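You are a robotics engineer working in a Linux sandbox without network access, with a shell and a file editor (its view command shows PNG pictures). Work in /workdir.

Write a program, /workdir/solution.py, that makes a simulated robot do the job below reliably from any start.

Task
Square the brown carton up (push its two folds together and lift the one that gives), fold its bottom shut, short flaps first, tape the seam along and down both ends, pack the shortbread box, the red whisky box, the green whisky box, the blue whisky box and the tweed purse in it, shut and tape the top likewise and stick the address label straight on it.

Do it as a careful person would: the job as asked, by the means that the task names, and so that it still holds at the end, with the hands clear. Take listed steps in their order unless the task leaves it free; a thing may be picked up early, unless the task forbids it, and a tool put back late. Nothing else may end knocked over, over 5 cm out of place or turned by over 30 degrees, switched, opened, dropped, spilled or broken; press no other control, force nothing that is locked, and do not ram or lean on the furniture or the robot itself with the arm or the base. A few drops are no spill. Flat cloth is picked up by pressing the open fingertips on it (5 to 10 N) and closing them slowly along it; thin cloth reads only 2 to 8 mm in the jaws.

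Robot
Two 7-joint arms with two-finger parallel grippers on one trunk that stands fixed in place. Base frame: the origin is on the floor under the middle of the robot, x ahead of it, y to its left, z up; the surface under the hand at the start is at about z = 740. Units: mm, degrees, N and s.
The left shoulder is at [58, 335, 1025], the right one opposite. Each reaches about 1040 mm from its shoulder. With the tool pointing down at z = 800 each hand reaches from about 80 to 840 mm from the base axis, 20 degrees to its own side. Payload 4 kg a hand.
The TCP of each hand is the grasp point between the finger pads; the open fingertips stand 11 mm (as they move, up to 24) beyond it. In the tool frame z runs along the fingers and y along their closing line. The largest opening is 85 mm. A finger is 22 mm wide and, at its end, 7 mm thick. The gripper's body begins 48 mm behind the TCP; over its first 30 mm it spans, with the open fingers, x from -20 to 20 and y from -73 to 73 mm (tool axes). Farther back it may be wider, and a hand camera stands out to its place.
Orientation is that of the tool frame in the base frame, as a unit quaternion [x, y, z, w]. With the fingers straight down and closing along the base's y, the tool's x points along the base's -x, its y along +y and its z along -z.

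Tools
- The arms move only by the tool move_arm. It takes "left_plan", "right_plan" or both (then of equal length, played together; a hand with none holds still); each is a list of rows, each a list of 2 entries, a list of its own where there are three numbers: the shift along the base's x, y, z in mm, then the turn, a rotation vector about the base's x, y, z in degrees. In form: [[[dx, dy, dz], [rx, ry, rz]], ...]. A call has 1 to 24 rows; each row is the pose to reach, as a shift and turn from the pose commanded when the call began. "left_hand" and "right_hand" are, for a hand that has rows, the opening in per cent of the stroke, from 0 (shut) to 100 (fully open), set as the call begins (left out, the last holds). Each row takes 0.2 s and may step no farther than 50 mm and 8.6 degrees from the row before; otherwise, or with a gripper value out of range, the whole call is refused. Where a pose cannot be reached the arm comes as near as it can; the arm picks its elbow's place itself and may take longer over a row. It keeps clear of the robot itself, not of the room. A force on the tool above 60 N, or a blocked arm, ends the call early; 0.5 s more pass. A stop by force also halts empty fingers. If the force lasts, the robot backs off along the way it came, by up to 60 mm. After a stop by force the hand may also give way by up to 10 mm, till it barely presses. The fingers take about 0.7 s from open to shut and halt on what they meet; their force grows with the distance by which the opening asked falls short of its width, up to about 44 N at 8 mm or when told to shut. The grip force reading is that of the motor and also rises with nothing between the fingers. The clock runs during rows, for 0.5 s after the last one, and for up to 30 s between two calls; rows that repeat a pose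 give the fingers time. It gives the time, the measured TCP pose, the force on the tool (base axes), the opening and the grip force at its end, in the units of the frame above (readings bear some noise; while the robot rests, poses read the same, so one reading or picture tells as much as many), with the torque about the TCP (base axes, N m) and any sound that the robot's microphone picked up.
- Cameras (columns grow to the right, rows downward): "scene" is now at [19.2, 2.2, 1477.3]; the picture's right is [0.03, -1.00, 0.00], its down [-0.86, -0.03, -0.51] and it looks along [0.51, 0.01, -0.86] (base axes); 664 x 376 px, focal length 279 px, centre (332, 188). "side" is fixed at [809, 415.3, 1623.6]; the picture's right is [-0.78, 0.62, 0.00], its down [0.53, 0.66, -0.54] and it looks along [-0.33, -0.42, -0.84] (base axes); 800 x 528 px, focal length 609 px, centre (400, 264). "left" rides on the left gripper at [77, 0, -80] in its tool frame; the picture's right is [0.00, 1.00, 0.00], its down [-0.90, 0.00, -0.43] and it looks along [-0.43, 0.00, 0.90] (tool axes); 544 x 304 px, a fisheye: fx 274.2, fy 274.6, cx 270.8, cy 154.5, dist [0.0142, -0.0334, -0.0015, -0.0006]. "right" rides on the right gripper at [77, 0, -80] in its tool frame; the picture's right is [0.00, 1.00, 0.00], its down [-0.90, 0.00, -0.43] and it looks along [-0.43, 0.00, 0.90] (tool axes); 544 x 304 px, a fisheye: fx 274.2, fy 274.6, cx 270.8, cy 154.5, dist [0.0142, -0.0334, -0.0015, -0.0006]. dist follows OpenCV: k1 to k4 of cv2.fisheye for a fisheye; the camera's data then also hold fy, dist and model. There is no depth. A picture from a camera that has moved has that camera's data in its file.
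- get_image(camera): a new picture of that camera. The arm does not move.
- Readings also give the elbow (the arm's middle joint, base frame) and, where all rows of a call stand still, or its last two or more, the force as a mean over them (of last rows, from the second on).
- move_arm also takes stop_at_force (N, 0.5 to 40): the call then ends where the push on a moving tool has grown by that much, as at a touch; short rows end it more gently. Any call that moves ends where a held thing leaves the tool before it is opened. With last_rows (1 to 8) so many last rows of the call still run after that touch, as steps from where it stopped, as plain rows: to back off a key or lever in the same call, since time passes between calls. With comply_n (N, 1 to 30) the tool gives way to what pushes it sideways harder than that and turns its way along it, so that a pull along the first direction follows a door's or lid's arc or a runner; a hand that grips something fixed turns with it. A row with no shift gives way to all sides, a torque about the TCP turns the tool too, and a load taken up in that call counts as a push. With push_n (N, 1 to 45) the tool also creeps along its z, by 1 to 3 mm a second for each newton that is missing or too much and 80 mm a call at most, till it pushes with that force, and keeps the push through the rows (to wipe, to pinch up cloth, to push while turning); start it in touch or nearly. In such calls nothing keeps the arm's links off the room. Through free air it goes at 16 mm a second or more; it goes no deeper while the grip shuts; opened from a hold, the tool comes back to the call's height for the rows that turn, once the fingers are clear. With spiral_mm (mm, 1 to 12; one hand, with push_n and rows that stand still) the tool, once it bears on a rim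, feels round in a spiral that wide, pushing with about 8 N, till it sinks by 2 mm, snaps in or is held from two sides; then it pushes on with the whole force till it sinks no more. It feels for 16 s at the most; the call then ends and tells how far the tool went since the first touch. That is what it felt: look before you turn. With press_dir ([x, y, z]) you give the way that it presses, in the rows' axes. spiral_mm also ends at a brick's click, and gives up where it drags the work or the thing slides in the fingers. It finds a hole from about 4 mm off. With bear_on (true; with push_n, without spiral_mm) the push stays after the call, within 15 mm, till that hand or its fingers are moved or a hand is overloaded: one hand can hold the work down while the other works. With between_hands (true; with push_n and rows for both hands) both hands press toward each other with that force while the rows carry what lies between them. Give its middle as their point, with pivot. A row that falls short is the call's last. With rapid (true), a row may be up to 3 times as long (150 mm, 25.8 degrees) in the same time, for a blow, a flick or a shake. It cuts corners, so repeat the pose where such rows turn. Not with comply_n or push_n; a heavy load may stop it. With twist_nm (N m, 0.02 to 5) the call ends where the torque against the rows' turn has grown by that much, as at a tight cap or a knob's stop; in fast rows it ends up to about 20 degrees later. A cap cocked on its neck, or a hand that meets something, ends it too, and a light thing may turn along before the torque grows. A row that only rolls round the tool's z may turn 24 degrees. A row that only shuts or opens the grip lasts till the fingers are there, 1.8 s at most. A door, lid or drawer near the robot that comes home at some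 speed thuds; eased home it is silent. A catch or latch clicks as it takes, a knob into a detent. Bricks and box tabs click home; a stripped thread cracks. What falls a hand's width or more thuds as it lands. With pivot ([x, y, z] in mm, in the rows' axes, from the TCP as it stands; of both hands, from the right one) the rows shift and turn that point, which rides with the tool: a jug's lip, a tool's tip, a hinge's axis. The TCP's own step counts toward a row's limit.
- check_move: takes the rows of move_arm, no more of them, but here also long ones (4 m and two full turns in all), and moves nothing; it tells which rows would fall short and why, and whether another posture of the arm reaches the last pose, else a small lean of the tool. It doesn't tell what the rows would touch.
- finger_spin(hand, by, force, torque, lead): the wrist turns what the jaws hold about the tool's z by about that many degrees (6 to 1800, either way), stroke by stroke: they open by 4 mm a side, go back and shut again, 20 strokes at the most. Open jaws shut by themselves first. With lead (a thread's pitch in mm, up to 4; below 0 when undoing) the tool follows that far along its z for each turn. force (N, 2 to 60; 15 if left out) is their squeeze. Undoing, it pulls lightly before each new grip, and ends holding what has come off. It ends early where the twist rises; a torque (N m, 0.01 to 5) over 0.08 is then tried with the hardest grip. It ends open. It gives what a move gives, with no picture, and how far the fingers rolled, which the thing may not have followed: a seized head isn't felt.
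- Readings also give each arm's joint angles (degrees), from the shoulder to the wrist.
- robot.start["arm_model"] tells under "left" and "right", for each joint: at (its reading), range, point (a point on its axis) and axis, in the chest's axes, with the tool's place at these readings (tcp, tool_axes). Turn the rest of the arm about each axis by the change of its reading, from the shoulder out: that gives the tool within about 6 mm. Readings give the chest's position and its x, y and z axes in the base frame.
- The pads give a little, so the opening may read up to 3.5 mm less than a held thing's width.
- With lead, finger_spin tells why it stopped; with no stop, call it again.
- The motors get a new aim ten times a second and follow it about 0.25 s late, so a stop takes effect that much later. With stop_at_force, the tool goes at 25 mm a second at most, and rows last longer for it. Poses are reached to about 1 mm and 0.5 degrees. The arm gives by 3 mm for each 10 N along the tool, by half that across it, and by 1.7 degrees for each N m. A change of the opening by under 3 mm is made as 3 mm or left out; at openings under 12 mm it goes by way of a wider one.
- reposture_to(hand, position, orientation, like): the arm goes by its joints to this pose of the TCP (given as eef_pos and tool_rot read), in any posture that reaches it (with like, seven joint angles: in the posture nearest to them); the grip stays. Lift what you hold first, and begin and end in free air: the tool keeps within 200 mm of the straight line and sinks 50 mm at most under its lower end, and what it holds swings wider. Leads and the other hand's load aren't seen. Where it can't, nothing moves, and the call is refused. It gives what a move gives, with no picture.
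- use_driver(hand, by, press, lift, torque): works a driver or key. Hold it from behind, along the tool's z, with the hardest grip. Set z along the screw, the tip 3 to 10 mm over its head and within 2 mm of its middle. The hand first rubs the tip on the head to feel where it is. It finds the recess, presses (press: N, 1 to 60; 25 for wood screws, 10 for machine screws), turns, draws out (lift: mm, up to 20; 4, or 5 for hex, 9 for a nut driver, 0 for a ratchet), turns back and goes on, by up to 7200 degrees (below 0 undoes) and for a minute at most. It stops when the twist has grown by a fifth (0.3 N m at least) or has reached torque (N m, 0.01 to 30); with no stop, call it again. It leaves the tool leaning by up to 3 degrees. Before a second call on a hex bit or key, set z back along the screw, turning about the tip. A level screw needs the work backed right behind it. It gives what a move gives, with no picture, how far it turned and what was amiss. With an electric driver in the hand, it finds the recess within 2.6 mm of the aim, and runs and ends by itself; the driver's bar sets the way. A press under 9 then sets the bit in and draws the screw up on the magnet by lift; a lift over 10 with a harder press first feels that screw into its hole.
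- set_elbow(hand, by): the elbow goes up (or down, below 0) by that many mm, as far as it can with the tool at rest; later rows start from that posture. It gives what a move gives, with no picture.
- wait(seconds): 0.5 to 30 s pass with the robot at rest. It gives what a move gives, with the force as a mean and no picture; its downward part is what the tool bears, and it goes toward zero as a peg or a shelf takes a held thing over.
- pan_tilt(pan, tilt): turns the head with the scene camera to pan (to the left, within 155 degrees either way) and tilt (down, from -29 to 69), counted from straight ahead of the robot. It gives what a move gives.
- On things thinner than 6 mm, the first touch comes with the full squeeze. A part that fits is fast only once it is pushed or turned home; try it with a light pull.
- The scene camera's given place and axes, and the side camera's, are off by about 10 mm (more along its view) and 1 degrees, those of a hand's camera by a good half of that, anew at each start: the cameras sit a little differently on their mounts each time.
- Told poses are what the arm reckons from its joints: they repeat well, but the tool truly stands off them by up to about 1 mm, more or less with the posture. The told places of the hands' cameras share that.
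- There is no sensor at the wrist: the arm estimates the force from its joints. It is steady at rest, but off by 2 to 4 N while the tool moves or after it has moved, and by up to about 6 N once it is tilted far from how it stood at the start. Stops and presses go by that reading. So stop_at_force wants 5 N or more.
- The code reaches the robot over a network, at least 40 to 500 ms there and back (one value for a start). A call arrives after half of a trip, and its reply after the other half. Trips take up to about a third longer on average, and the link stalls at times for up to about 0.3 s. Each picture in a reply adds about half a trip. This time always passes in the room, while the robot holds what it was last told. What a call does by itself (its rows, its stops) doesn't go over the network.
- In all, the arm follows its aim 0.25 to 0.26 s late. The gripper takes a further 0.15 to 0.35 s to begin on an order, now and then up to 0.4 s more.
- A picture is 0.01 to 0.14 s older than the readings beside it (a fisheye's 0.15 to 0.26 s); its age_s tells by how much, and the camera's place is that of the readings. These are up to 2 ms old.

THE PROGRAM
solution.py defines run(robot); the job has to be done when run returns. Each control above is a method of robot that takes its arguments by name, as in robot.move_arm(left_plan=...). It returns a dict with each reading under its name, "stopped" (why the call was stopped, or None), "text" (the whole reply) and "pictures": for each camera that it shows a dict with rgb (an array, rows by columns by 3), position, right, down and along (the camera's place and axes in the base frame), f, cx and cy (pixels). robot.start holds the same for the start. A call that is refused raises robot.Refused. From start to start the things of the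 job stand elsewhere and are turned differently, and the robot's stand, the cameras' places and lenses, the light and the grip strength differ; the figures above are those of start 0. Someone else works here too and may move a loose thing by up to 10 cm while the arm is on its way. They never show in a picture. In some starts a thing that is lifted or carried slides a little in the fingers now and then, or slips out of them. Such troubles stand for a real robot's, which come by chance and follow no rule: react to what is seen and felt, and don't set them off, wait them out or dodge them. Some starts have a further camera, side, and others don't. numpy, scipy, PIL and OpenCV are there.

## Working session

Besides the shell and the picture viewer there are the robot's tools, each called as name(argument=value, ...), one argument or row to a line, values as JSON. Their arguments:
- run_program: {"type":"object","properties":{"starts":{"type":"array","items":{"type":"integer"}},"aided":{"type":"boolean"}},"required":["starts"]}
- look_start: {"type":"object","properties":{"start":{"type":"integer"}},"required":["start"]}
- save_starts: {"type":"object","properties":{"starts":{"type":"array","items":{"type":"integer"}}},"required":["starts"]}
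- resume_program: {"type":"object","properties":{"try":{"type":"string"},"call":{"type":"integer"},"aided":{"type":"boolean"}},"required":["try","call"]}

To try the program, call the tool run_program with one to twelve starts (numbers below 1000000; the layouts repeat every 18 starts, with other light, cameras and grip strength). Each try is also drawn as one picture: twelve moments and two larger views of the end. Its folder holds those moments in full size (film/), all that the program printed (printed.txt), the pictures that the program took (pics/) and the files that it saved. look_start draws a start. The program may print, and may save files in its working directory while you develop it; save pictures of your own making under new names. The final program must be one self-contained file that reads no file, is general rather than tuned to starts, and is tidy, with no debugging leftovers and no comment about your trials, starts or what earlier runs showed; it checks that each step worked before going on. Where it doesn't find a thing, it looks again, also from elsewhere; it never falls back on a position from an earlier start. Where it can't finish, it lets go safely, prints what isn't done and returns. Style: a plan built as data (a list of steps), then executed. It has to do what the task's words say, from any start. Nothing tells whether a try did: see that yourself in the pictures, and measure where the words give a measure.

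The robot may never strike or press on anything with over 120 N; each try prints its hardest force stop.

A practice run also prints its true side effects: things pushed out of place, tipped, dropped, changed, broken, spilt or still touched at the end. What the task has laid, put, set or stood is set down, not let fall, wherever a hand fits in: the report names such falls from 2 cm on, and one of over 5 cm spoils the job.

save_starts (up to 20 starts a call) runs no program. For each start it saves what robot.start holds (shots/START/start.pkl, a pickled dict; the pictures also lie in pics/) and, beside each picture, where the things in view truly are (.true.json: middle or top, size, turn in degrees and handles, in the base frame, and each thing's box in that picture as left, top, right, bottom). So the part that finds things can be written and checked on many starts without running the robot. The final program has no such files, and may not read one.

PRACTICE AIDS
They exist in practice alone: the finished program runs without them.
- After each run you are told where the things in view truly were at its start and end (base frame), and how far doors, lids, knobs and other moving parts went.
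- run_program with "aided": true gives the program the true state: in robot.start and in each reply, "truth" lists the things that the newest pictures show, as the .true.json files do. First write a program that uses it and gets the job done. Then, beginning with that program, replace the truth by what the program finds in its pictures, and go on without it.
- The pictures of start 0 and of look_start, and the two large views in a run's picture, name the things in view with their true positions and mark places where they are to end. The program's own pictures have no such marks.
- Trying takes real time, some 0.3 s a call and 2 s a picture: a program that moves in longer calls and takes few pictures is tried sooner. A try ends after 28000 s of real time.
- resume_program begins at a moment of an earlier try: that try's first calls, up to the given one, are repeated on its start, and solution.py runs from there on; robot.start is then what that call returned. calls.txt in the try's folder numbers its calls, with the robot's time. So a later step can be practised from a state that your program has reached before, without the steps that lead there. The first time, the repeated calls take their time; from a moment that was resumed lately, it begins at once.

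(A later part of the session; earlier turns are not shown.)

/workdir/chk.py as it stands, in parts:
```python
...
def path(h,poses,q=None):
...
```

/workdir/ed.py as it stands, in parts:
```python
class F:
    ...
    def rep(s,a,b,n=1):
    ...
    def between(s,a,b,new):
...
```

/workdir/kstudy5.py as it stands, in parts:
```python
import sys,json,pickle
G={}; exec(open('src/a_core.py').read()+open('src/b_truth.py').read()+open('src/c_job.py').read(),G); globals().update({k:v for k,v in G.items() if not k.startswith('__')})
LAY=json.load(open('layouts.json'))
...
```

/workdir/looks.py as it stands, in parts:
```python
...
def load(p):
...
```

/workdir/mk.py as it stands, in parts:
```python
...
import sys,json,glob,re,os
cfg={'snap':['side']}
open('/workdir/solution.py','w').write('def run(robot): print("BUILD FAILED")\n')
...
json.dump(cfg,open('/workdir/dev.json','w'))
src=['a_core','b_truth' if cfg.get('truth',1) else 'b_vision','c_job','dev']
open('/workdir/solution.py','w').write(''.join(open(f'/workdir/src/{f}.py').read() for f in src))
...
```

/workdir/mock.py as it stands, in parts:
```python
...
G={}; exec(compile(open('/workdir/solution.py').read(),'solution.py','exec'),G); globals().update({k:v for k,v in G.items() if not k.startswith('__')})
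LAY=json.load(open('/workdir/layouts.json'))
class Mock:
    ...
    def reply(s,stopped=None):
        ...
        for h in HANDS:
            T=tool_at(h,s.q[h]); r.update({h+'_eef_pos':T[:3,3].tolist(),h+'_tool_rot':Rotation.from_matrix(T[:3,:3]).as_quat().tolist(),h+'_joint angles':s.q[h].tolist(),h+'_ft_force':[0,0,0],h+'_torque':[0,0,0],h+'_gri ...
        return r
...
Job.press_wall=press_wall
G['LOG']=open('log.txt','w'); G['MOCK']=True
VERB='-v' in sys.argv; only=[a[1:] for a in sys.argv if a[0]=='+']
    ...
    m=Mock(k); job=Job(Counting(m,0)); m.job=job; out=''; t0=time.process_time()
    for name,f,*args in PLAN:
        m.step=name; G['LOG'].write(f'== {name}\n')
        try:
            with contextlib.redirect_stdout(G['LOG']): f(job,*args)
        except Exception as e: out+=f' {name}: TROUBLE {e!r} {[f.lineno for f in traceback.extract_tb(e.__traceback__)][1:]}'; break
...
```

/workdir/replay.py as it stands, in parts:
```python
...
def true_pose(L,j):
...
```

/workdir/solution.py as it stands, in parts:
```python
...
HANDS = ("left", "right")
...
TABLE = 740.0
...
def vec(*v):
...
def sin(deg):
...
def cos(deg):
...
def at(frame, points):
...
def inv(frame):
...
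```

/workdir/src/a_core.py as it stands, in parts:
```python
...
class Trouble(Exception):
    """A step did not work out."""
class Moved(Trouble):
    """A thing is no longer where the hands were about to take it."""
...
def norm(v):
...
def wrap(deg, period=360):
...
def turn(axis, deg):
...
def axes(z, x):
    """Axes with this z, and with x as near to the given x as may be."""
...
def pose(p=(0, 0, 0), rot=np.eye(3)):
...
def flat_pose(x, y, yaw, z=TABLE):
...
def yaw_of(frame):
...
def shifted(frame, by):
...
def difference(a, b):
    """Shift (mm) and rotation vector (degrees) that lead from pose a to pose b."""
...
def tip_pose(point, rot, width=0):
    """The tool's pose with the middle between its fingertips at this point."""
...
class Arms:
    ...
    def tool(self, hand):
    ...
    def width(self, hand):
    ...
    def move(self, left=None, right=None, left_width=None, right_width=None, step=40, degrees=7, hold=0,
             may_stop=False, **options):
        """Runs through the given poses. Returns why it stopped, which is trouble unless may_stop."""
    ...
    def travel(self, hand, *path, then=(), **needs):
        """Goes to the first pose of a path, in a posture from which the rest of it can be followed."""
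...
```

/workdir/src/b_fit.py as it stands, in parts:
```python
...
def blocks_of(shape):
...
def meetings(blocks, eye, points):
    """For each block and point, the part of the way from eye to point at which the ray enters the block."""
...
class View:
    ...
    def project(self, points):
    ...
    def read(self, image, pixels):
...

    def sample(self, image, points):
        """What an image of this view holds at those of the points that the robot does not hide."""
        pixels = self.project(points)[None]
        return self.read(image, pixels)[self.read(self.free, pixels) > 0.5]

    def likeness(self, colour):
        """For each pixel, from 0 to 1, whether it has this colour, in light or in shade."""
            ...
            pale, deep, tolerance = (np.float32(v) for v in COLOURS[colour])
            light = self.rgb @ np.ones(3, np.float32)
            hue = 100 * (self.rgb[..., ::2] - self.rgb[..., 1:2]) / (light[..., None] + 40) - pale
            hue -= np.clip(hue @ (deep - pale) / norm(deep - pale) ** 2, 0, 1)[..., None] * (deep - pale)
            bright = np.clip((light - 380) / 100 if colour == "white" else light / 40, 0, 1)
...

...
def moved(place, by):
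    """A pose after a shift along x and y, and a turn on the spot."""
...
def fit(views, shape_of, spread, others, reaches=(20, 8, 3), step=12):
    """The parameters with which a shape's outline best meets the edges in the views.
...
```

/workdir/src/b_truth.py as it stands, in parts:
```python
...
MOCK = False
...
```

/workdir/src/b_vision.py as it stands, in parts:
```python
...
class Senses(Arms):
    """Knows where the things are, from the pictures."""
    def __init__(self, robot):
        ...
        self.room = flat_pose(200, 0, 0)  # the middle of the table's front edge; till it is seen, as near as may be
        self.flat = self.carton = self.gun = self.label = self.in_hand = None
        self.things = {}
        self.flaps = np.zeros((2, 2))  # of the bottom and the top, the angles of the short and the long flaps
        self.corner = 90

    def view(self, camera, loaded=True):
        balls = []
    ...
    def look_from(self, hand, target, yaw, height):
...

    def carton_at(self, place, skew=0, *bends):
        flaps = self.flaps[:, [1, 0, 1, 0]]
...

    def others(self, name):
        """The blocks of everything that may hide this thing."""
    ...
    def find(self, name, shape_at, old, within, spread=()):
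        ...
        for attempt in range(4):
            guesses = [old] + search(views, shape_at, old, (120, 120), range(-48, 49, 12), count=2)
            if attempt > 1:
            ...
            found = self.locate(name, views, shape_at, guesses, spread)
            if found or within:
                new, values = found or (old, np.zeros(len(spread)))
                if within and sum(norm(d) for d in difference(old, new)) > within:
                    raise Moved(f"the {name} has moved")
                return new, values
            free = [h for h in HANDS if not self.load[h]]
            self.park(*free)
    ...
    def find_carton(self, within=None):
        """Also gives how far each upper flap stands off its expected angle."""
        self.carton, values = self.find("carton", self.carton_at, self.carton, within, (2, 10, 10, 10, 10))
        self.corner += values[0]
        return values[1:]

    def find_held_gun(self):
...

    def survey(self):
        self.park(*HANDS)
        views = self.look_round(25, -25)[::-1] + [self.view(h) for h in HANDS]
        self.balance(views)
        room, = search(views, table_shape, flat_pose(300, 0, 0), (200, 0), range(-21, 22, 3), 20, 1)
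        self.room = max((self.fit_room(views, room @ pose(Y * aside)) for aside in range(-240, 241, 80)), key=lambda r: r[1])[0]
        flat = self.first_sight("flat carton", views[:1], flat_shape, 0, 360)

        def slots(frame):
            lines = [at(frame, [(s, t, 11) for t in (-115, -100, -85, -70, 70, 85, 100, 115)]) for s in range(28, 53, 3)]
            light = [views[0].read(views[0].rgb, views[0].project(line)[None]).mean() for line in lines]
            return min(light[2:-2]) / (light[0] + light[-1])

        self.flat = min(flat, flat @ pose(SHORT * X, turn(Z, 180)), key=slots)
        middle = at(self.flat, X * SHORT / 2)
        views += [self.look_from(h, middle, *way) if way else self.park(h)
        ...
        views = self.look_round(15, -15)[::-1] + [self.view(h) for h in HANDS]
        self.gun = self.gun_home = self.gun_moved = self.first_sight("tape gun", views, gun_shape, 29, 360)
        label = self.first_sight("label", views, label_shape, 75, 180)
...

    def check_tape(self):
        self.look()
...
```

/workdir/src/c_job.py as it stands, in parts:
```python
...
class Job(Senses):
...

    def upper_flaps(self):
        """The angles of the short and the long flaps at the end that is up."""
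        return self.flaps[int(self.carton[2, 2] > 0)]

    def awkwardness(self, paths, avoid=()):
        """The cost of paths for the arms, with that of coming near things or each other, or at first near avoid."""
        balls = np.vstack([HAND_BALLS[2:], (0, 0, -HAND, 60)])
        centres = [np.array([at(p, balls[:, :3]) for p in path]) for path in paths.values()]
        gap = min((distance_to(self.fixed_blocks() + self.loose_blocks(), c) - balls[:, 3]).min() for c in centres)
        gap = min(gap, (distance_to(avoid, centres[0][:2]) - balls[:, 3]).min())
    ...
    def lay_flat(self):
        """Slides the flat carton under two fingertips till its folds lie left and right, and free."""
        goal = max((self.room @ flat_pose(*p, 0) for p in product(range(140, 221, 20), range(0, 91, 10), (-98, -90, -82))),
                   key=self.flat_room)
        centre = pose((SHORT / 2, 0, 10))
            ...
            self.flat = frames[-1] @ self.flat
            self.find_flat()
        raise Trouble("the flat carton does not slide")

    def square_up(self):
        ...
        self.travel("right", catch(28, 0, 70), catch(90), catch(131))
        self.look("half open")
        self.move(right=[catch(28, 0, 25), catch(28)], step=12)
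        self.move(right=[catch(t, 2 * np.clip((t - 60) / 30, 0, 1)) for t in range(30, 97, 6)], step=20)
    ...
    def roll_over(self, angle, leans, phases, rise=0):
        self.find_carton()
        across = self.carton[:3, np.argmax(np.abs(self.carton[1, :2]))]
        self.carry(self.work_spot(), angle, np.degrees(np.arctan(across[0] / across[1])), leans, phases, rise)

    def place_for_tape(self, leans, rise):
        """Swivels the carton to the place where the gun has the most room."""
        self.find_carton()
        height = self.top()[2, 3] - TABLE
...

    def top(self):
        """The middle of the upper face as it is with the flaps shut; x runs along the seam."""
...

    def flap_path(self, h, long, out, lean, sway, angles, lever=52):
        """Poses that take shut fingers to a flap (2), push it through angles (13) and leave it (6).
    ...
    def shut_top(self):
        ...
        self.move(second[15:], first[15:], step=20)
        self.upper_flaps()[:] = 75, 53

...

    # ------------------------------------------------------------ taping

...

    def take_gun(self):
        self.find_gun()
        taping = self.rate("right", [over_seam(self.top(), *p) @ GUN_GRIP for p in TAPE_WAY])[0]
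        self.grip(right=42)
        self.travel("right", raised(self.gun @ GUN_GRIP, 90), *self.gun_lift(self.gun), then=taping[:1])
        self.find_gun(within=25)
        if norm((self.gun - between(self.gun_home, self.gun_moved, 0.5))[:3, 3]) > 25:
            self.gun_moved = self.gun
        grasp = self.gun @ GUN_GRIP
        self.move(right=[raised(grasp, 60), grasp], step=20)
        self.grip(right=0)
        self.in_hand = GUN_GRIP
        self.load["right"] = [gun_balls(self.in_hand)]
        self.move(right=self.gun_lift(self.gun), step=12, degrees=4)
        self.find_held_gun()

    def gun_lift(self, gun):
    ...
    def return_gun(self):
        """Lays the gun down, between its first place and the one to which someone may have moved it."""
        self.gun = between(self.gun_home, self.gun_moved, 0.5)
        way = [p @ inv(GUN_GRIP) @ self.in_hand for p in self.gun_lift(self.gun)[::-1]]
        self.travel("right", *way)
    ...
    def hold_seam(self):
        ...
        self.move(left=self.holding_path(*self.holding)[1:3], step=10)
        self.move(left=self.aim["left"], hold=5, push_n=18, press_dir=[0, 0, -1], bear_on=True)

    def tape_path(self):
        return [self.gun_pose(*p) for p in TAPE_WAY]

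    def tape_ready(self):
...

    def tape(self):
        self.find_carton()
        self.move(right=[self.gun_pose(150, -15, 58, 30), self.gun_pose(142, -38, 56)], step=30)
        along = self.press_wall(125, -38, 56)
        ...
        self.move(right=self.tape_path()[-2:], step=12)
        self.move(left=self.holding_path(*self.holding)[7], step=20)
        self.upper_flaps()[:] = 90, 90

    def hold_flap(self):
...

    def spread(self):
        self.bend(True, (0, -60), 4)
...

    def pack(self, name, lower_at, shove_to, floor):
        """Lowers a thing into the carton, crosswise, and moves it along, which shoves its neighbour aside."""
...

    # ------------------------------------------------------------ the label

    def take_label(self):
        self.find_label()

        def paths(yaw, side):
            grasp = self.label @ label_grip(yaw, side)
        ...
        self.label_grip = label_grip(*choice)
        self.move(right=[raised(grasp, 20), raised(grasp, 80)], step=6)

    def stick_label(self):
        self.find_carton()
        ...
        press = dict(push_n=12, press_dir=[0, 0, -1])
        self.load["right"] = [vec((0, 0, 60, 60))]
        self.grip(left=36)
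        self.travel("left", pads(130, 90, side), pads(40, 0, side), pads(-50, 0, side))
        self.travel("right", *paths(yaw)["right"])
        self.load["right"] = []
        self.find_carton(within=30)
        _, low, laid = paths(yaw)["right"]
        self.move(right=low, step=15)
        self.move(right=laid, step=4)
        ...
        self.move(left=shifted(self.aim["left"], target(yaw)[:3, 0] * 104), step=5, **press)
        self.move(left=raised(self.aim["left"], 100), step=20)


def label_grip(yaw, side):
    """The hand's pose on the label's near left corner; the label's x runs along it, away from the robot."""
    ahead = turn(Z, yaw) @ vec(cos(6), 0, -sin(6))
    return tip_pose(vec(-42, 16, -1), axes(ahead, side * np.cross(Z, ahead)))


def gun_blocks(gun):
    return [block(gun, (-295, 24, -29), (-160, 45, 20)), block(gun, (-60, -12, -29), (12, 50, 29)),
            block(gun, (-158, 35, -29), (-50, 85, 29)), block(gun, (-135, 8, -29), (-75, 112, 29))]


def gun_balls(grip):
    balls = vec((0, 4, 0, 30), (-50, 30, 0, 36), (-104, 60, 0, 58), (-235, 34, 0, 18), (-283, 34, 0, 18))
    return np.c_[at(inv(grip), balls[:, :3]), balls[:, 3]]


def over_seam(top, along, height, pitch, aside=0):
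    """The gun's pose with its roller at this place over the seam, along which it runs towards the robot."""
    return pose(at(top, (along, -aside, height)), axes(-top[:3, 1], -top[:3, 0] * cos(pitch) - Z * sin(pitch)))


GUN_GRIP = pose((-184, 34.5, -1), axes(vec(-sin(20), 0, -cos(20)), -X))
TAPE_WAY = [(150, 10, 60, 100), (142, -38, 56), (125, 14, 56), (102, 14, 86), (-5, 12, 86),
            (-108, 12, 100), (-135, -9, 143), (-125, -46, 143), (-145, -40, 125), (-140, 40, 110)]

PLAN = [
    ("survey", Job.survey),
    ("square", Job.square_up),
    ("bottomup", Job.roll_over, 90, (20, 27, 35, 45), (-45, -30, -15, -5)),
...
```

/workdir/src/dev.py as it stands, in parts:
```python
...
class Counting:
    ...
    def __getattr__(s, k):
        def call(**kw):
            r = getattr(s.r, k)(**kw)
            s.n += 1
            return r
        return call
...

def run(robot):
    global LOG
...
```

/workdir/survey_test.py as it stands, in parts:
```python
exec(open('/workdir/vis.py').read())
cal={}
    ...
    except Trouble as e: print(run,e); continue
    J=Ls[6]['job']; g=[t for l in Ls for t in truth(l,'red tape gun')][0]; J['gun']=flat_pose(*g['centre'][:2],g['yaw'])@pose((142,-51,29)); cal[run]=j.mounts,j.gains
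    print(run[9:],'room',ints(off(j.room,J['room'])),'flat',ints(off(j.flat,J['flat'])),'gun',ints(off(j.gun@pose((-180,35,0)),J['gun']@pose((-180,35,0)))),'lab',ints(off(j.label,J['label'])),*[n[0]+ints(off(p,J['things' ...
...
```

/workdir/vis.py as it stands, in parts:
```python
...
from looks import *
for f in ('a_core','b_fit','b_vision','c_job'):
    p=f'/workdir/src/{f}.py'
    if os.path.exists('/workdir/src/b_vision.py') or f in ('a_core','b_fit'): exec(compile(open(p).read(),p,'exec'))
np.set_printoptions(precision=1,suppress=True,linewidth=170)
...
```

```bash
cd /workdir && cat > /tmp/e.py <<'EOF'
import sys; sys.path.insert(0,'/workdir')
from ed import F
with F('src/b_fit.py') as f:
    f.rep('''    def likeness(self, colour):''','''    def hues(self):
        return 100 * (self.rgb[..., ::2] - self.rgb[..., 1:2]) / (self.rgb @ np.ones((3, 1), np.float32) + 40)

    def likeness(self, colour):''')
    f.rep('''            light = self.rgb @ np.ones(3, np.float32)
            hue = 100 * (self.rgb[..., ::2] - self.rgb[..., 1:2]) / (light[..., None] + 40) - pale
''','''            light, hue = self.rgb @ np.ones(3, np.float32), self.hues() - pale
''')
    f.rep('''    def sample(self, image, points):
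        """What an image of this view holds at those of the points that the robot does not hide."""
        pixels = self.project(points)[None]
        return self.read(image, pixels)[self.read(self.free, pixels) > 0.5]
''','''    def sample(self, image, points, blocks=()):
        """What an image of this view holds at those of the points that neither the robot nor a block hides."""
        pixels = self.project(points)[None]
        return self.read(image, pixels)[(self.read(self.free, pixels) > 0.5) & (meetings(blocks, self.eye, points).min(0) > 1)]
''')
with F('src/b_vision.py') as f:
    f.rep("        self.corner = 90\n","        self.corner = 90\n        self.missed = False  # whether the last look with the hands poised found nothing\n")
    f.rep("range(-48, 49, 12), count=2)","range(-48, 49, 12), count=4)")
    f.rep('''            if found or within:
                new, values = found or (old, np.zeros(len(spread)))
                if within and sum(norm(d) for d in difference(old, new)) > within:
                    raise Moved(f"the {name} has moved")
                return new, values
''','''            if within:
                self.missed = not found and not self.missed
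                found = found or (old, np.zeros(len(spread)))
                if self.missed or sum(norm(d) for d in difference(old, found[0])) > within:
                    old[:] = found[0]
                    raise Moved(f"the {name} has moved")
            if found:
                return found
''')
    f.rep('''        """Also gives how far each upper flap stands off its expected angle."""
''','')
    f.rep("        return values[1:]\n","")
    f.rep("self.gun = self.gun_home = self.gun_moved = self","self.gun = self")
    f.rep('''    def carton_at(''','''    def upper_flaps(self):
        """The angles of the short and the long flaps at the end that is up."""
        return self.flaps[int(self.carton[2, 2] > 0)]

    def top(self):
        """The middle of the upper face as it is with the flaps shut; x runs along the seam."""
        return flat_pose(*self.carton[:2, 3], wrap(yaw_of(self.carton), 180), self.carton[2, 3] + HALF[2] + CARD)

    def carton_at(''')
    f.s=f.s[:f.s.index('    def check_tape(')]+'''    def check_square(self):
        self.find_carton()
        if abs(self.corner - 90) > 18:
            raise Trouble("the carton does not stand square")

    def check_flaps(self, short, long):
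        """Makes sure that the upper flaps now stand at these angles rather than as before."""
        views, flaps, shares = self.look(), self.upper_flaps(), []
        before = flaps.copy()
        for flaps[:] in (before, (short, long)):
            shares.append(fit(views, lambda v: self.carton_at(moved(self.carton, v), *v[3:]), (20, 20, 10, 2, 5, 5, 5, 5),
                              self.others("carton"))[1])
        print("flaps", np.round(100 * vec(*shares)))
        if shares[1] < shares[0] - 0.05:
            flaps[:] = before
            raise Trouble("the flaps have not stayed as they were bent")

    def check_tape(self):
        """Makes sure that the seam and both end walls are more orange than the card beside them."""
        self.find_carton()
        top, walls = self.top(), blocks_of(self.carton_at(self.carton))
        views = self.look() + [self.look_from("left", at(top, (135, 0, -20)), 180, 210)]

        def orange(along, height, asides):
            points = at(top, list(product([along], asides, height + vec(-1, 0, 1))))
            return np.median(np.r_[0, *[v.sample(v.hues() @ np.float32((1, -1)), points, walls) for v in views]])

        marks = [(-116, -30), *product(range(-90, 91, 30), [3]), (116, -28)]
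        excess = [orange(*m, (-12, -7, 7, 12)) - orange(*m, (-52, -44, 44, 52)) for m in marks]
        print("tape", np.round(excess))
        if min(excess) < 4:
            raise Trouble("the tape does not cover the seam and both ends")

    def shows_colour(self, colour, points):
        """The share of these points at which the cameras see a colour."""
        walls = blocks_of(self.carton_at(self.carton))
        share = np.r_[0, *[v.sample(v.likeness(colour), points, walls) for v in self.look()]].mean()
        print(colour, round(100 * share))
        return share

    def check_label(self):
        self.park(*HANDS)
        self.find_carton()
        self.find_label()
        on_top = inv(self.top()) @ self.label
        print("label", on_top[:3, 3], wrap(yaw_of(on_top), 180))
        if abs(wrap(yaw_of(on_top), 180)) > 4:
            raise Trouble("the label is not straight")
'''
with F('src/c_job.py') as f:
    f.between('    def upper_flaps(','    def awkwardness','')
    f.between('    def top(self)','    def flap_path','')
    f.rep("        self.find_flat()\n        self.lay_flat()\n        a, b","        a, b")
    f.rep('''till its folds lie left and right, and free."""
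''','''till its folds lie left and right, and free."""
        self.find_flat()
''')
    f.rep('        self.look("half open")\n','')
    f.between('''        self.upper_flaps()[:] = 75, 53''','''    # ------------------------------------------------------------ taping''','\n')
    f.between('''    def spread(self):''','''    def pack(''','')
    f.rep('''    def take_gun(self):
''','''    def take_gun(self):
        if self.load["right"]:
            return
''')
    f.between('''        if norm((self.gun - between''','''        grasp = self.gun @ GUN_GRIP''','')
    f.rep('''        self.grip(right=0)
        self.in_hand = GUN_GRIP
''','''        self.grip(right=0)
        if abs(self.width("right") - 22) > 4:
            self.grip(right=50)
            raise Trouble("the fingers have missed the gun's handle")
        self.in_hand = GUN_GRIP
''')
    f.rep('''step=12, degrees=4)
        self.find_held_gun()
''','''step=12, degrees=4)
''')
    f.between('''        """Lays the gun down, between''','''        way = [p @ inv(GUN_GRIP)''','')
    f.rep('''        self.find_carton()
        self.travel("right", self.gun_pose(30, 90, 85, 100), then=self.rate("right", self.tape_path())[0][:1])
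        self.travel("right", *self.tape_path())
        self.hold_seam()
        self.upper_flaps()[:] = 90, 90
        self.find_held_gun()
''','''        self.find_carton()
        self.travel("right", self.gun_pose(30, 90, 85, 100), then=self.rate("right", self.tape_path())[0][:1])
        self.travel("right", *self.tape_path())
        self.find_held_gun()
''')
    f.rep('''hold=5, push_n=18, press_dir=[0, 0, -1], bear_on=True)

    def tape_path''','''hold=5, push_n=18, press_dir=[0, 0, -1], bear_on=True)
        self.upper_flaps()[:] = 90, 90
        self.find_carton(within=40)

    def tape_path''')
    f.rep('''    def tape(self):
        self.find_carton()
''','''    def tape(self):
''')
    f.rep('''[7], step=20)
        self.upper_flaps()[:] = 90, 90
''','''[7], step=20)
''')
    f.between('    def pack(','    # ------------------------------------------------------------ the label','''    def packing_path(self, name, pick_side, put_side, slant):
        """Poses above a thing, on it, lifted, above the carton and in it."""
        (_, width, height), (lower_at, _, floor), place = GOODS[name], PACKING[name], self.things[name]
        lean, depth = turn(Y, slant[0]), 19 - width / 2 * abs(sin(slant[1]))
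        grasp = place @ tip_pose(Z * (height / 2 - depth), turn(X, slant[1]) @ axes(-Z, pick_side * X) @ lean, width)
        put = self.top() @ tip_pose(vec(lower_at, 0, floor + height - depth), axes(-Z, put_side * Y) @ lean, width)
        nearer = np.clip(max(place[0, 3] - 670, place[0, 3] - self.room[0, 3] - 380), 0, 80)
        return [shifted(grasp, (-nearer / 4, 0, 80)), grasp, shifted(grasp, (-nearer, 0, 200)),
                raised(put, 93 - floor), put]

    def take_thing(self, name):
        if any(self.load.values()):
            return
        self.find_carton()
        self.find_thing(name)

        def paths(hand, *way):
            return {hand: self.packing_path(name, *way)}

        walls, hands = self.carton_blocks(), HANDS[:1 if self.things[name][1, 3] > 100 else 2]
        for slants in ([(0, 0)], [(12, 0), (0, 9), (0, -9)], [(20, 0), (14, 12), (14, -12), (0, 17), (0, -17)]):
            h, *way = self.taken = self.easiest(paths, hands, (1, -1), (1, -1), slants, avoid=walls)
            if self.awkwardness(paths(h, *way), walls) < 150:
                break
        self.park(HANDS[h == "left"])
        self.grip(**{h: GOODS[name][1] + 22})
        self.travel(h, *self.packing_path(name, *way))
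        self.find_thing(name, within=25)
        _, grasp, lifted = self.packing_path(name, *way)[:3]
        self.move(**{h: [raised(grasp, 45), grasp]}, step=20)
        self.grip(**{h: GOODS[name][1] - 4})
        print("grip", self.state[h + "_gripper_force"], self.width(h))
        if self.state[h + "_gripper_force"] < 4:
            raise Trouble(f"the fingers have missed the {name}")
        self.load[h] = [vec((35, 0, 20, 30), (-35, 0, 20, 30))]
        self.move(**{h: [raised(grasp, 45), lifted]}, step=30)

    def put_thing(self, name):
        """Lowers a thing into the carton, crosswise, and moves it along, which shoves its neighbour aside."""
        (_, width, height), (lower_at, shove_to, floor), (h, *way) = GOODS[name], PACKING[name], self.taken
        self.find_carton()
        self.move(**{h: self.packing_path(name, *way)[3]}, step=30)
        self.find_carton(within=15)
        above, put = self.packing_path(name, *way)[3:]
        self.move(**{h: [above, raised(put, 25)]}, step=30)
        shove = self.top()[:3, 0] * (shove_to - lower_at)
        if shove.any():
            self.move(**{h: [raised(put, 5), shifted(raised(put, 5), shove)]}, step=8)
        self.move(**{h: shifted(raised(put, -6), shove)}, step=3, stop_at_force=6, may_stop=True)
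        if self.tool(h)[2, 3] > put[2, 3] + 18:
            raise Trouble(f"the {name} does not go down")
        self.load[h] = []
        self.grip(**{h: width + 8})
        self.move(**{h: raised(self.aim[h], 93 - floor)}, step=30)
        upper_face = product(shove_to + vec(-12, -6, 0, 6, 12), range(-36, 37, 6), [floor + height])
        if self.shows_colour(name.split()[0], at(self.top(), list(upper_face))) < 0.0:
            raise Trouble(f"the {name} is not in the carton")
        del self.things[name]

''')
    f.rep('''    def take_label(self):
''','''    def take_label(self):
        if self.load["right"]:
            return
''')
    f.rep('''raised(grasp, 80)], step=6)
''','''raised(grasp, 80)], step=6)
        self.load["right"] = [vec((0, 0, 60, 60))]
''')
    f.rep('''        self.load["right"] = [vec((0, 0, 60, 60))]
        self.grip(left=36)''','''        self.grip(left=36)''')
    f.rep('''        self.load["right"] = []
        self.find_carton(within=30)
''','''        self.find_carton(within=30)
        self.load["right"] = []
''')
    f.rep('''        self.move(left=raised(self.aim["left"], 100), step=20)
''','''        self.move(left=raised(self.aim["left"], 100), step=20)
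        self.label = target(yaw)

    # ------------------------------------------------------------ mishaps

    def back_off(self):
        """Lifts the hands clear after a mishap, with what they still hold."""
        for h in HANDS:
            if self.load[h] and (self.state[h + "_gripper_force"] < 4 or self.in_hand is not None and self.width(h) < 10):
                self.load[h], self.in_hand = [], None
            self.aim[h] = self.tool(h)
            self.move(**{h: raised(self.aim[h], np.clip(TABLE + 260 - self.aim[h][2, 3], 0, 200))}, step=15, may_stop=True)

    def let_go(self):
        """Puts down what is held and takes the hands away."""
        if self.in_hand is not None:
            self.return_gun()
        for h in HANDS:
            if self.load[h]:
                down = TABLE + 25 - self.aim[h][2, 3]
                self.move(**{h: raised(self.aim[h], down)}, stop_at_force=8, may_stop=True)
                self.load[h] = []
                self.grip(**{h: self.width(h) + 12})
        self.back_off()
        self.park(*HANDS)
''')
    f.s=f.s[:f.s.index('\n\nPLAN = [')]+'''PACKING = {  # counted from the middle of the top: where along the seam a thing goes down, where it ends, its floor
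    "shortbread box": (-35, -35, -100.5), "red whisky box": (32, -16, -104), "green whisky box": (39, 39, -100.5),
    "blue whisky box": (-38, -38, -65), "tweed purse": (30, 30, -65)}
TAPING = [(Job.take_gun,), (Job.tape_ready,), (Job.hold_seam,), (Job.tape,), (Job.return_gun,), (Job.check_tape,)]

PLAN = [  # steps, each with its actions; a step that goes wrong is begun again
    ("find the things", (Job.survey,)),
    ("square the carton up", (Job.lay_flat,), (Job.square_up,), (Job.check_square,)),
    ("turn its bottom up", (Job.roll_over, 90, (20, 27, 35, 45), (-45, -30, -15, -5))),
    ("fold the short bottom flaps", (Job.bend, False, (0, 132), 20), (Job.check_flaps, 88, 0)),
    ("turn the bottom seam lengthwise", (Job.place_for_tape, (65, 80), 20)),
    ("fold the long bottom flaps", (Job.bend, True, (0, 91), 8), (Job.check_flaps, 88, 53)),
    ("tape the bottom", *TAPING),
    ("lay the carton on its side", (Job.roll_over, -90, (20, 27, 35), (-75, -60, -45))),
    ("stand it upright", (Job.roll_over, -90, (20, 27, 35, 42), (-85, -75, -60), 8)),
    ("spread the long top flaps", (Job.bend, True, (0, -60), 4), (Job.check_flaps, 0, -33)),
    *[(f"pack the {name}", (Job.take_thing, name), (Job.put_thing, name)) for name in GOODS],
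    ("fold the top shut", (Job.shut_top,), (Job.check_flaps, 75, 53)),
    ("turn the top seam lengthwise", (Job.place_for_tape, (50, 65), 10)),
    ("tape the top", *TAPING),
    ("turn the parcel for the label", (Job.place_for_label,)),
    ("stick the label on", (Job.take_label,), (Job.stick_label,)),
    ("check the label", (Job.check_label,)),
]


def carry_out(job, step, actions, tries=4):
    for _ in range(tries):
        try:
            for action, *arguments in actions:
                action(job, *arguments)
            return True
        except Moved as news:
            print(f"{step}: {news}")
        except (Trouble, job.robot.Refused) as trouble:
            print(f"{step}: {trouble}")
            job.back_off()
    return False


def run(robot):
    job = Job(robot)
    for k, (step, *actions) in enumerate(PLAN):
        if not carry_out(job, step, actions):
            carry_out(job, "let go", [(Job.let_go,)], 2)
            print("Not done:", "; ".join(step for step, *_ in PLAN[k:]))
            return
    print("The parcel is packed, taped and labelled.")
'''
s=open('/workdir/src/dev.py').read()
s=s[:s.index("def run(robot):")]+'''def true_pose(name, T, j):
    get = lambda n: [t for t in T if t['name'] == n]
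    for c in get('brown carton')[:1]:
        if name == 'flat carton': return flat_pose(*c['centre'][:2], c['yaw'])
        if name == 'carton':
            old = j.carton; new = pose(old[:3, 3], turn(Z, wrap(c['yaw'] - yaw_of(old), 180) * (abs(old[2, 0]) < .5)) @ old[:3, :3])
            n = new[:3, 1] * np.sign(new[:3, 1] @ (old[:3, 3] - c['centre']))
            new[:2, 3] = (c['centre'] + n * 76.5 + new[:3, 0] * 75 * cos(j.corner))[:2]; return new
    for c in get('red tape gun')[:name == 'tape gun']: return flat_pose(*c['centre'][:2], c['yaw']) @ pose((142, -51, 29))
    for c in get('address label')[:name == 'label']: return flat_pose(*c['centre'][:2], c['yaw'] + 90, 815)
    if name in GOODS:
        for t in [t for t in T if t['name'] in name and norm(j.things[name][:3, 3] - t['centre']) < 40][:1]: return flat_pose(*t['centre'][:2], t['yaw'])


SEEN = []
_view = Senses.view
def view(s, camera, loaded=True):
    v = _view(s, camera, loaded)
    if not MOCK: SEEN.append((camera, s.robot.last)); del SEEN[:-3]
    return v
Senses.view = view
_look = Senses.look
def look(s, loaded=True):
    views = _look(s, loaded)
    tag = [f.name for f in traceback.extract_stack()][-3:-1]
    pics = {c: {**r['pictures'][c], 'rgb': cv2.imencode('.png', r['pictures'][c]['rgb'])[1]} for c, r in SEEN}
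    pickle.dump(dict(tag=tag, pics=pics, truth=[t for c, r in SEEN for t in r.get('truth', [])], state={k: v for k, v in s.state.items() if k != 'pictures'},
                     job={k: v for k, v in s.__dict__.items() if k not in SKIP}), open(f'look_{s.robot.n:04d}.pkl', 'wb'))
    return views
Senses.look = look
NOTES = []
def note(s, name, place, values, share, doubt):
    NOTES.append((share, place)); LOG.write(f'  fit {s.robot.n} {name} {ints(place[:3, 3])} y{yaw_of(place):.0f} v{ints(values[:9])} {100 * share:.0f}% d{doubt[:3]}\\n')
    if name == 'held gun': print(name, values, round(100 * share), doubt)
Senses.note = note
_find = Senses.find
def find(s, name, shape_at, old, within, spread=()):
    NOTES.clear(); was = old.copy()
    try: return _find(s, name, shape_at, old, within, spread)
    finally:
        share, new = max(NOTES, key=lambda n: n[0]); T = true_pose(name, [t for c, r in SEEN for t in r.get('truth', [])], s)
        off = lambda a, b: np.r_[(a - b)[:2, 3], wrap(difference(b, a)[1][2], 180)]
        e = off(new, new if T is None else T)
        if share < .62 or norm(e) > 4.5 or norm(off(new, was)) > 14: print(f'[{s.robot.n} {name} {100 * share:.0f}% by {ints(off(new, was))} err {ints(e)}]', end=' ')
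Senses.find = find
NAMES = 'survey square bottomup short1 lengthwise long1 tape1 onside upright spread pack1 pack2 pack3 pack4 pack5 shut2 place2 tape2 place3 label check3'.split()
assert len(NAMES) == len(PLAN)


def traced(f):
    def g(job, *a):
        LOG.write(f'-- {f.__name__} {job.robot.n}\\n')
        try: f(job, *a)
        except Exception as e: print('!!', job.robot.n, [f'{x.name}:{x.lineno}' for x in traceback.extract_tb(e.__traceback__)][1:3], end=' '); raise
    return g


def run(robot):
    global LOG
    LOG = open('log.txt', 'w', buffering=1)
    cv2.setNumThreads(1)
    job = Job(Counting(robot, CFG.get('call', 0)))
    first = 0
    if CFG.get('state'):
        job.__dict__.update(pickle.load(open(CFG['state'], 'rb')))
        first = (NAMES + ['END']).index(CFG['from'])
    if CFG.get('pre'): exec(open(CFG['pre']).read(), {**globals(), 'job': job})
    for name, (step, *actions) in list(zip(NAMES + ['END'], PLAN + [('',)]))[first:]:
        pickle.dump({k: v for k, v in job.__dict__.items() if k not in SKIP}, open(f'st_{name}.pkl', 'wb'))
        print(f'\\n== {name} from call {job.robot.n} t={job.state["time"]:.1f}'); LOG.write(f'== {name} {job.robot.n}\\n')
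        if name == CFG.get('stop'): break
        if not carry_out(job, name, [(traced(f), *a) for f, *a in actions]):
            say('FAILED', name); job.snap('side', 'scene'); carry_out(job, 'let go', [(Job.let_go,)], 2); break
    if CFG.get('post'): exec(open(CFG['post']).read(), {**globals(), 'job': job})
'''
s=s.replace("            s.n += 1\n","            s.n += 1; s.last = r\n")
open('/workdir/src/dev.py','w').write(s)
with F('mk.py') as f:
    f.rep("'b_truth' if cfg.get('truth',1) else 'b_vision'","'b_fit','b_vision'"); f.rep("cfg={'snap':['side']}","cfg={'gun':1,'goods':1,'loud':0,'flaps':'bt'}")
with F('mock.py') as f:
    f.rep("h+'_grip_width':s.w[h]","h+'_grip_width':s.w[h],h+'_gripper_force':20")
    f.rep("G['LOG']=open","""def survey(self):
    lay=LAY[str(K)]; self.room=np.array(lay['room']); get=lambda n:[t for t in lay['truth'] if t['name']==n]
    c=(get("brown carton")+[dict(centre=[506,77],yaw=-111)])[0]; self.flat=flat_pose(*c["centre"][:2],c["yaw"])
    g=get("red tape gun"); g=flat_pose(*g[0]["centre"][:2],g[0]["yaw"]) if g else self.room@pose((225,-290,0)); self.gun=np.array(lay['gun']) if 'gun' in lay else g@pose((142,-51,29))
    l=get("address label")[0]; self.label=flat_pose(*l["centre"][:2],l["yaw"]+90,815); w=sorted(get("whisky box"),key=lambda t:t.get("colour",0))
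    self.things={n:flat_pose(*t["centre"][:2],t["yaw"],t["centre"][2]) for n,t in zip(GOODS,get("shortbread box")+w+get("tweed purse"))}
    self.park(*HANDS)
    for h in HANDS:
        for way in ((0,320),(90,200),(180,280)): self.look_from(h,at(self.flat,(75,0,0)),*way)
        self.park(h)
Senses.survey=survey; PLAN[0]=('',(survey,)); Senses.find=lambda s,n,sh,old,w,spread=():(old,np.zeros(len(spread))); Senses.view=Senses.look=lambda *a,**k:[]
Senses.find_held_gun=lambda s:None; Senses.shows_colour=lambda *a:1
def check_tape(s): s.look_from("left",at(s.top(),(135,0,-20)),180,210)
SUB={Job.check_flaps:lambda *a:None,Job.check_tape:check_tape}
G['LOG']=open""")
    f.rep("for name,f,*args in PLAN:","K=k\n    for name,(_,*acts) in zip(NAMES,PLAN):")
    f.rep("f(job,*args)","[SUB.get(f,f)(job,*args) for f,*args in acts]")
EOF
python /tmp/e.py && python mk.py && cat > /tmp/s4.py <<'EOF'
__name__='x'; exec(open('/workdir/replay.py').read())
for run in RUNS:
    Ls=[load(p) for p in paths(run)]; print(run[9:],end=' ')
    pr=print; print=lambda *a:pr(*[ints(x) if isinstance(x,np.ndarray) else x for x in a[1:]],end=' ')
    for k,(A,L) in enumerate(zip(Ls,Ls[1:])):
        j=at_look(run,L)
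        if j.carton is None or A['job']['carton'] is None: continue
        j.find_carton=lambda:None; j.look_from=lambda *a:j.view('left')
        try:
            if L['tag']=='taped': pr('T',end=''); j.check_tape()
            elif A['job']['flaps']!=L['job']['flaps'] and j.upper_flaps()[1]!=90: new=j.upper_flaps().copy(); j.flaps=np.array(A['job']['flaps'],float); j.corner=88; pr('F',end=''); j.check_flaps(*new)
            for n in set(A['job']['things'])-set(j.things):
                pr(n[0],end=''); j.shows_colour(n.split()[0],at(j.top(),list(product(PACKING[n][1]+vec(-12,-6,0,6,12),range(-36,37,6),[PACKING[n][2]+GOODS[n][2]]))))
        except Trouble: pr('!',end=' ')
    print=pr; print()
EOF
python /tmp/s4.py; sed -i "s/g=\[t for l in Ls for t in truth(l,'red tape gun')\]\[0\]/g=([t for l in Ls for t in truth(l,'red tape gun')]+[dict(centre=[0,0],yaw=0)])[0]/" survey_test.py; python survey_test.py | cut -c1-120
```

```text
10 F82,96 F51,95 T19,15,16,17,19,18,20,20,0 ! F85,96 s40 r79 g58 b95 t87 F33,95 T9,15,16,18,21,22,21,22,0 ! 
4 
3 F76,97 F60,95 T22,16,19,20,20,21,22,22,0 ! F87,91 s75 r78 g52 b94 t99 F37,93 
19 F73,97 F61,95 T16,15,16,16,13,17,17,20,0 ! F81,93 s54 r70 g48 b96 t96 F31,96 
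22 F77,97 F62,96 T0,-1,0,1,-1,0,1,4,0 ! F83,96 s71 r70 g46 b89 t98 F36,94 
24 F80,95 F53,96 
25 F76,95 F59,94 T22,17,19,20,21,21,21,22,0 ! F87,95 s61 r87 g54 b95 t85 F36,98 T19,20,21,21,21,21,21,23,0 ! 
26 F81,93 F51,88 T0,0,1,1,18,12,0,15,0 ! F85,89 s50 r31 g42 b95 t80 
29 F74,97 F56,96 
32 F76,96 F55,91 
10 room 0,-7,0 flat -1,1,0 gun -1,1,0 lab -1,0,0 s0,0,0 r0,1,-1 g0,0,0 b0,1,0 t1,1,-1 9
      fl95,96,96,51,97 ta86,63,85,60 la93,93,51,30 sh96,71,55,36 re92,6,50,8 gr92,47,37,39 bl95,58,49,51 tw86,52,48,36
4 room 1,-11,0 flat 0,0,0 gun 526,-113,3 lab 2,0,0 s0,2,0 r-1,1,0 g-1,1,0 b0,1,1 t1,3,1 9
      fl89,96,53,57,98 ta87,88,65,57 la95,27,32,29 sh94,52,93,46 re95,22,44,12 gr95,55,47,44 bl95,60,52,59 tw84,51,65,50
3 room 3,7,0 flat -1,1,0 gun -2,0,0 lab -2,1,1 s-1,1,0 r1,0,1 g0,0,0 b1,0,1 t2,4,1 9
      fl89,81,88,76,97 ta95,95,59,92 la97,97,26,31 sh92,48,50,39 re96,4,6,6 gr77,41,44,35 bl91,90,53,55 tw83,86,54,38
19 room -2,-3,0 flat -1,-1,0 gun -1,-1,0 lab -1,-1,0 s0,-2,-1 r1,0,-1 g1,0,0 b1,-1,0 t1,-1,0 9
      fl63,83,73,50,98 ta90,56,89,59 la97,97,31,31 sh91,58,70,48 re94,8,4,0 gr94,43,40,24 bl95,73,54,57 tw91,87,47,28
22 room 0,-6,0 flat 0,0,0 gun 0,0,1 lab 0,0,-1 s0,1,0 r0,0,0 g-1,-1,1 b0,0,1 t1,4,-1 9
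      fl95,65,65,94,98 ta94,91,94,67 la95,39,32,30 sh93,94,39,48 re95,10,14,31 gr89,48,34,28 bl92,72,40,59 tw81,81,41,49
24 room 1,12,0 flat 0,0,0 gun 519,-336,17 lab 0,0,0 s2,2,-1 r1,1,-1 g1,0,0 b1,0,0 t5,3,-4 9
      fl53,75,48,68,98 ta93,92,55,58 la97,97,38,39 sh94,94,48,45 re91,13,0,0 gr95,58,56,30 bl96,60,53,55 tw88,69,45,43
25 room 1,13,0 flat 0,0,0 gun 0,-1,1 lab -1,-1,0 s2,0,0 r1,0,0 g1,0,0 b0,0,-2 t0,-1,0 9
      fl95,87,46,87,97 ta90,60,92,90 la97,97,35,30 sh94,52,45,33 re96,9,3,5 gr92,41,41,32 bl90,50,60,48 tw90,70,48,40
26 room 1,-3,0 flat 0,1,0 gun 554,-222,-8 lab -1,0,0 s1,-1,-1 r0,-1,-1 g0,-1,0 b1,0,0 t5,2,1 9
      fl95,87,48,43,98 ta85,84,60,49 la96,39,37,38 sh95,95,59,77 re97,3,15,10 gr94,47,54,46 bl97,68,96,58 tw82,86,51,50
29 room -1,0,-1 flat 0,0,0 gun -2,1,-1 lab -2,-1,0 s2,-1,-1 r2,0,-1 g1,0,1 b2,-1,-1 t2,1,-1 9
      fl61,61,51,29,95 ta85,86,54,58 la93,40,56,38 sh81,82,43,34 re90,4,12,5 gr92,30,40,30 bl89,41,53,35 tw91,77,44,47
32 room 5,-6,0 flat -2,0,1 gun -2,1,-1 lab -3,1,0 s0,-1,0 r0,1,-1 g-1,0,0 b0,0,1 t1,-1,-2 9
      fl93,96,55,52,93 ta84,85,62,61 la35,23,26,95 sh94,52,65,46 re96,6,0,14 gr92,55,38,28 bl97,76,70,55 tw88,39,48,31
```

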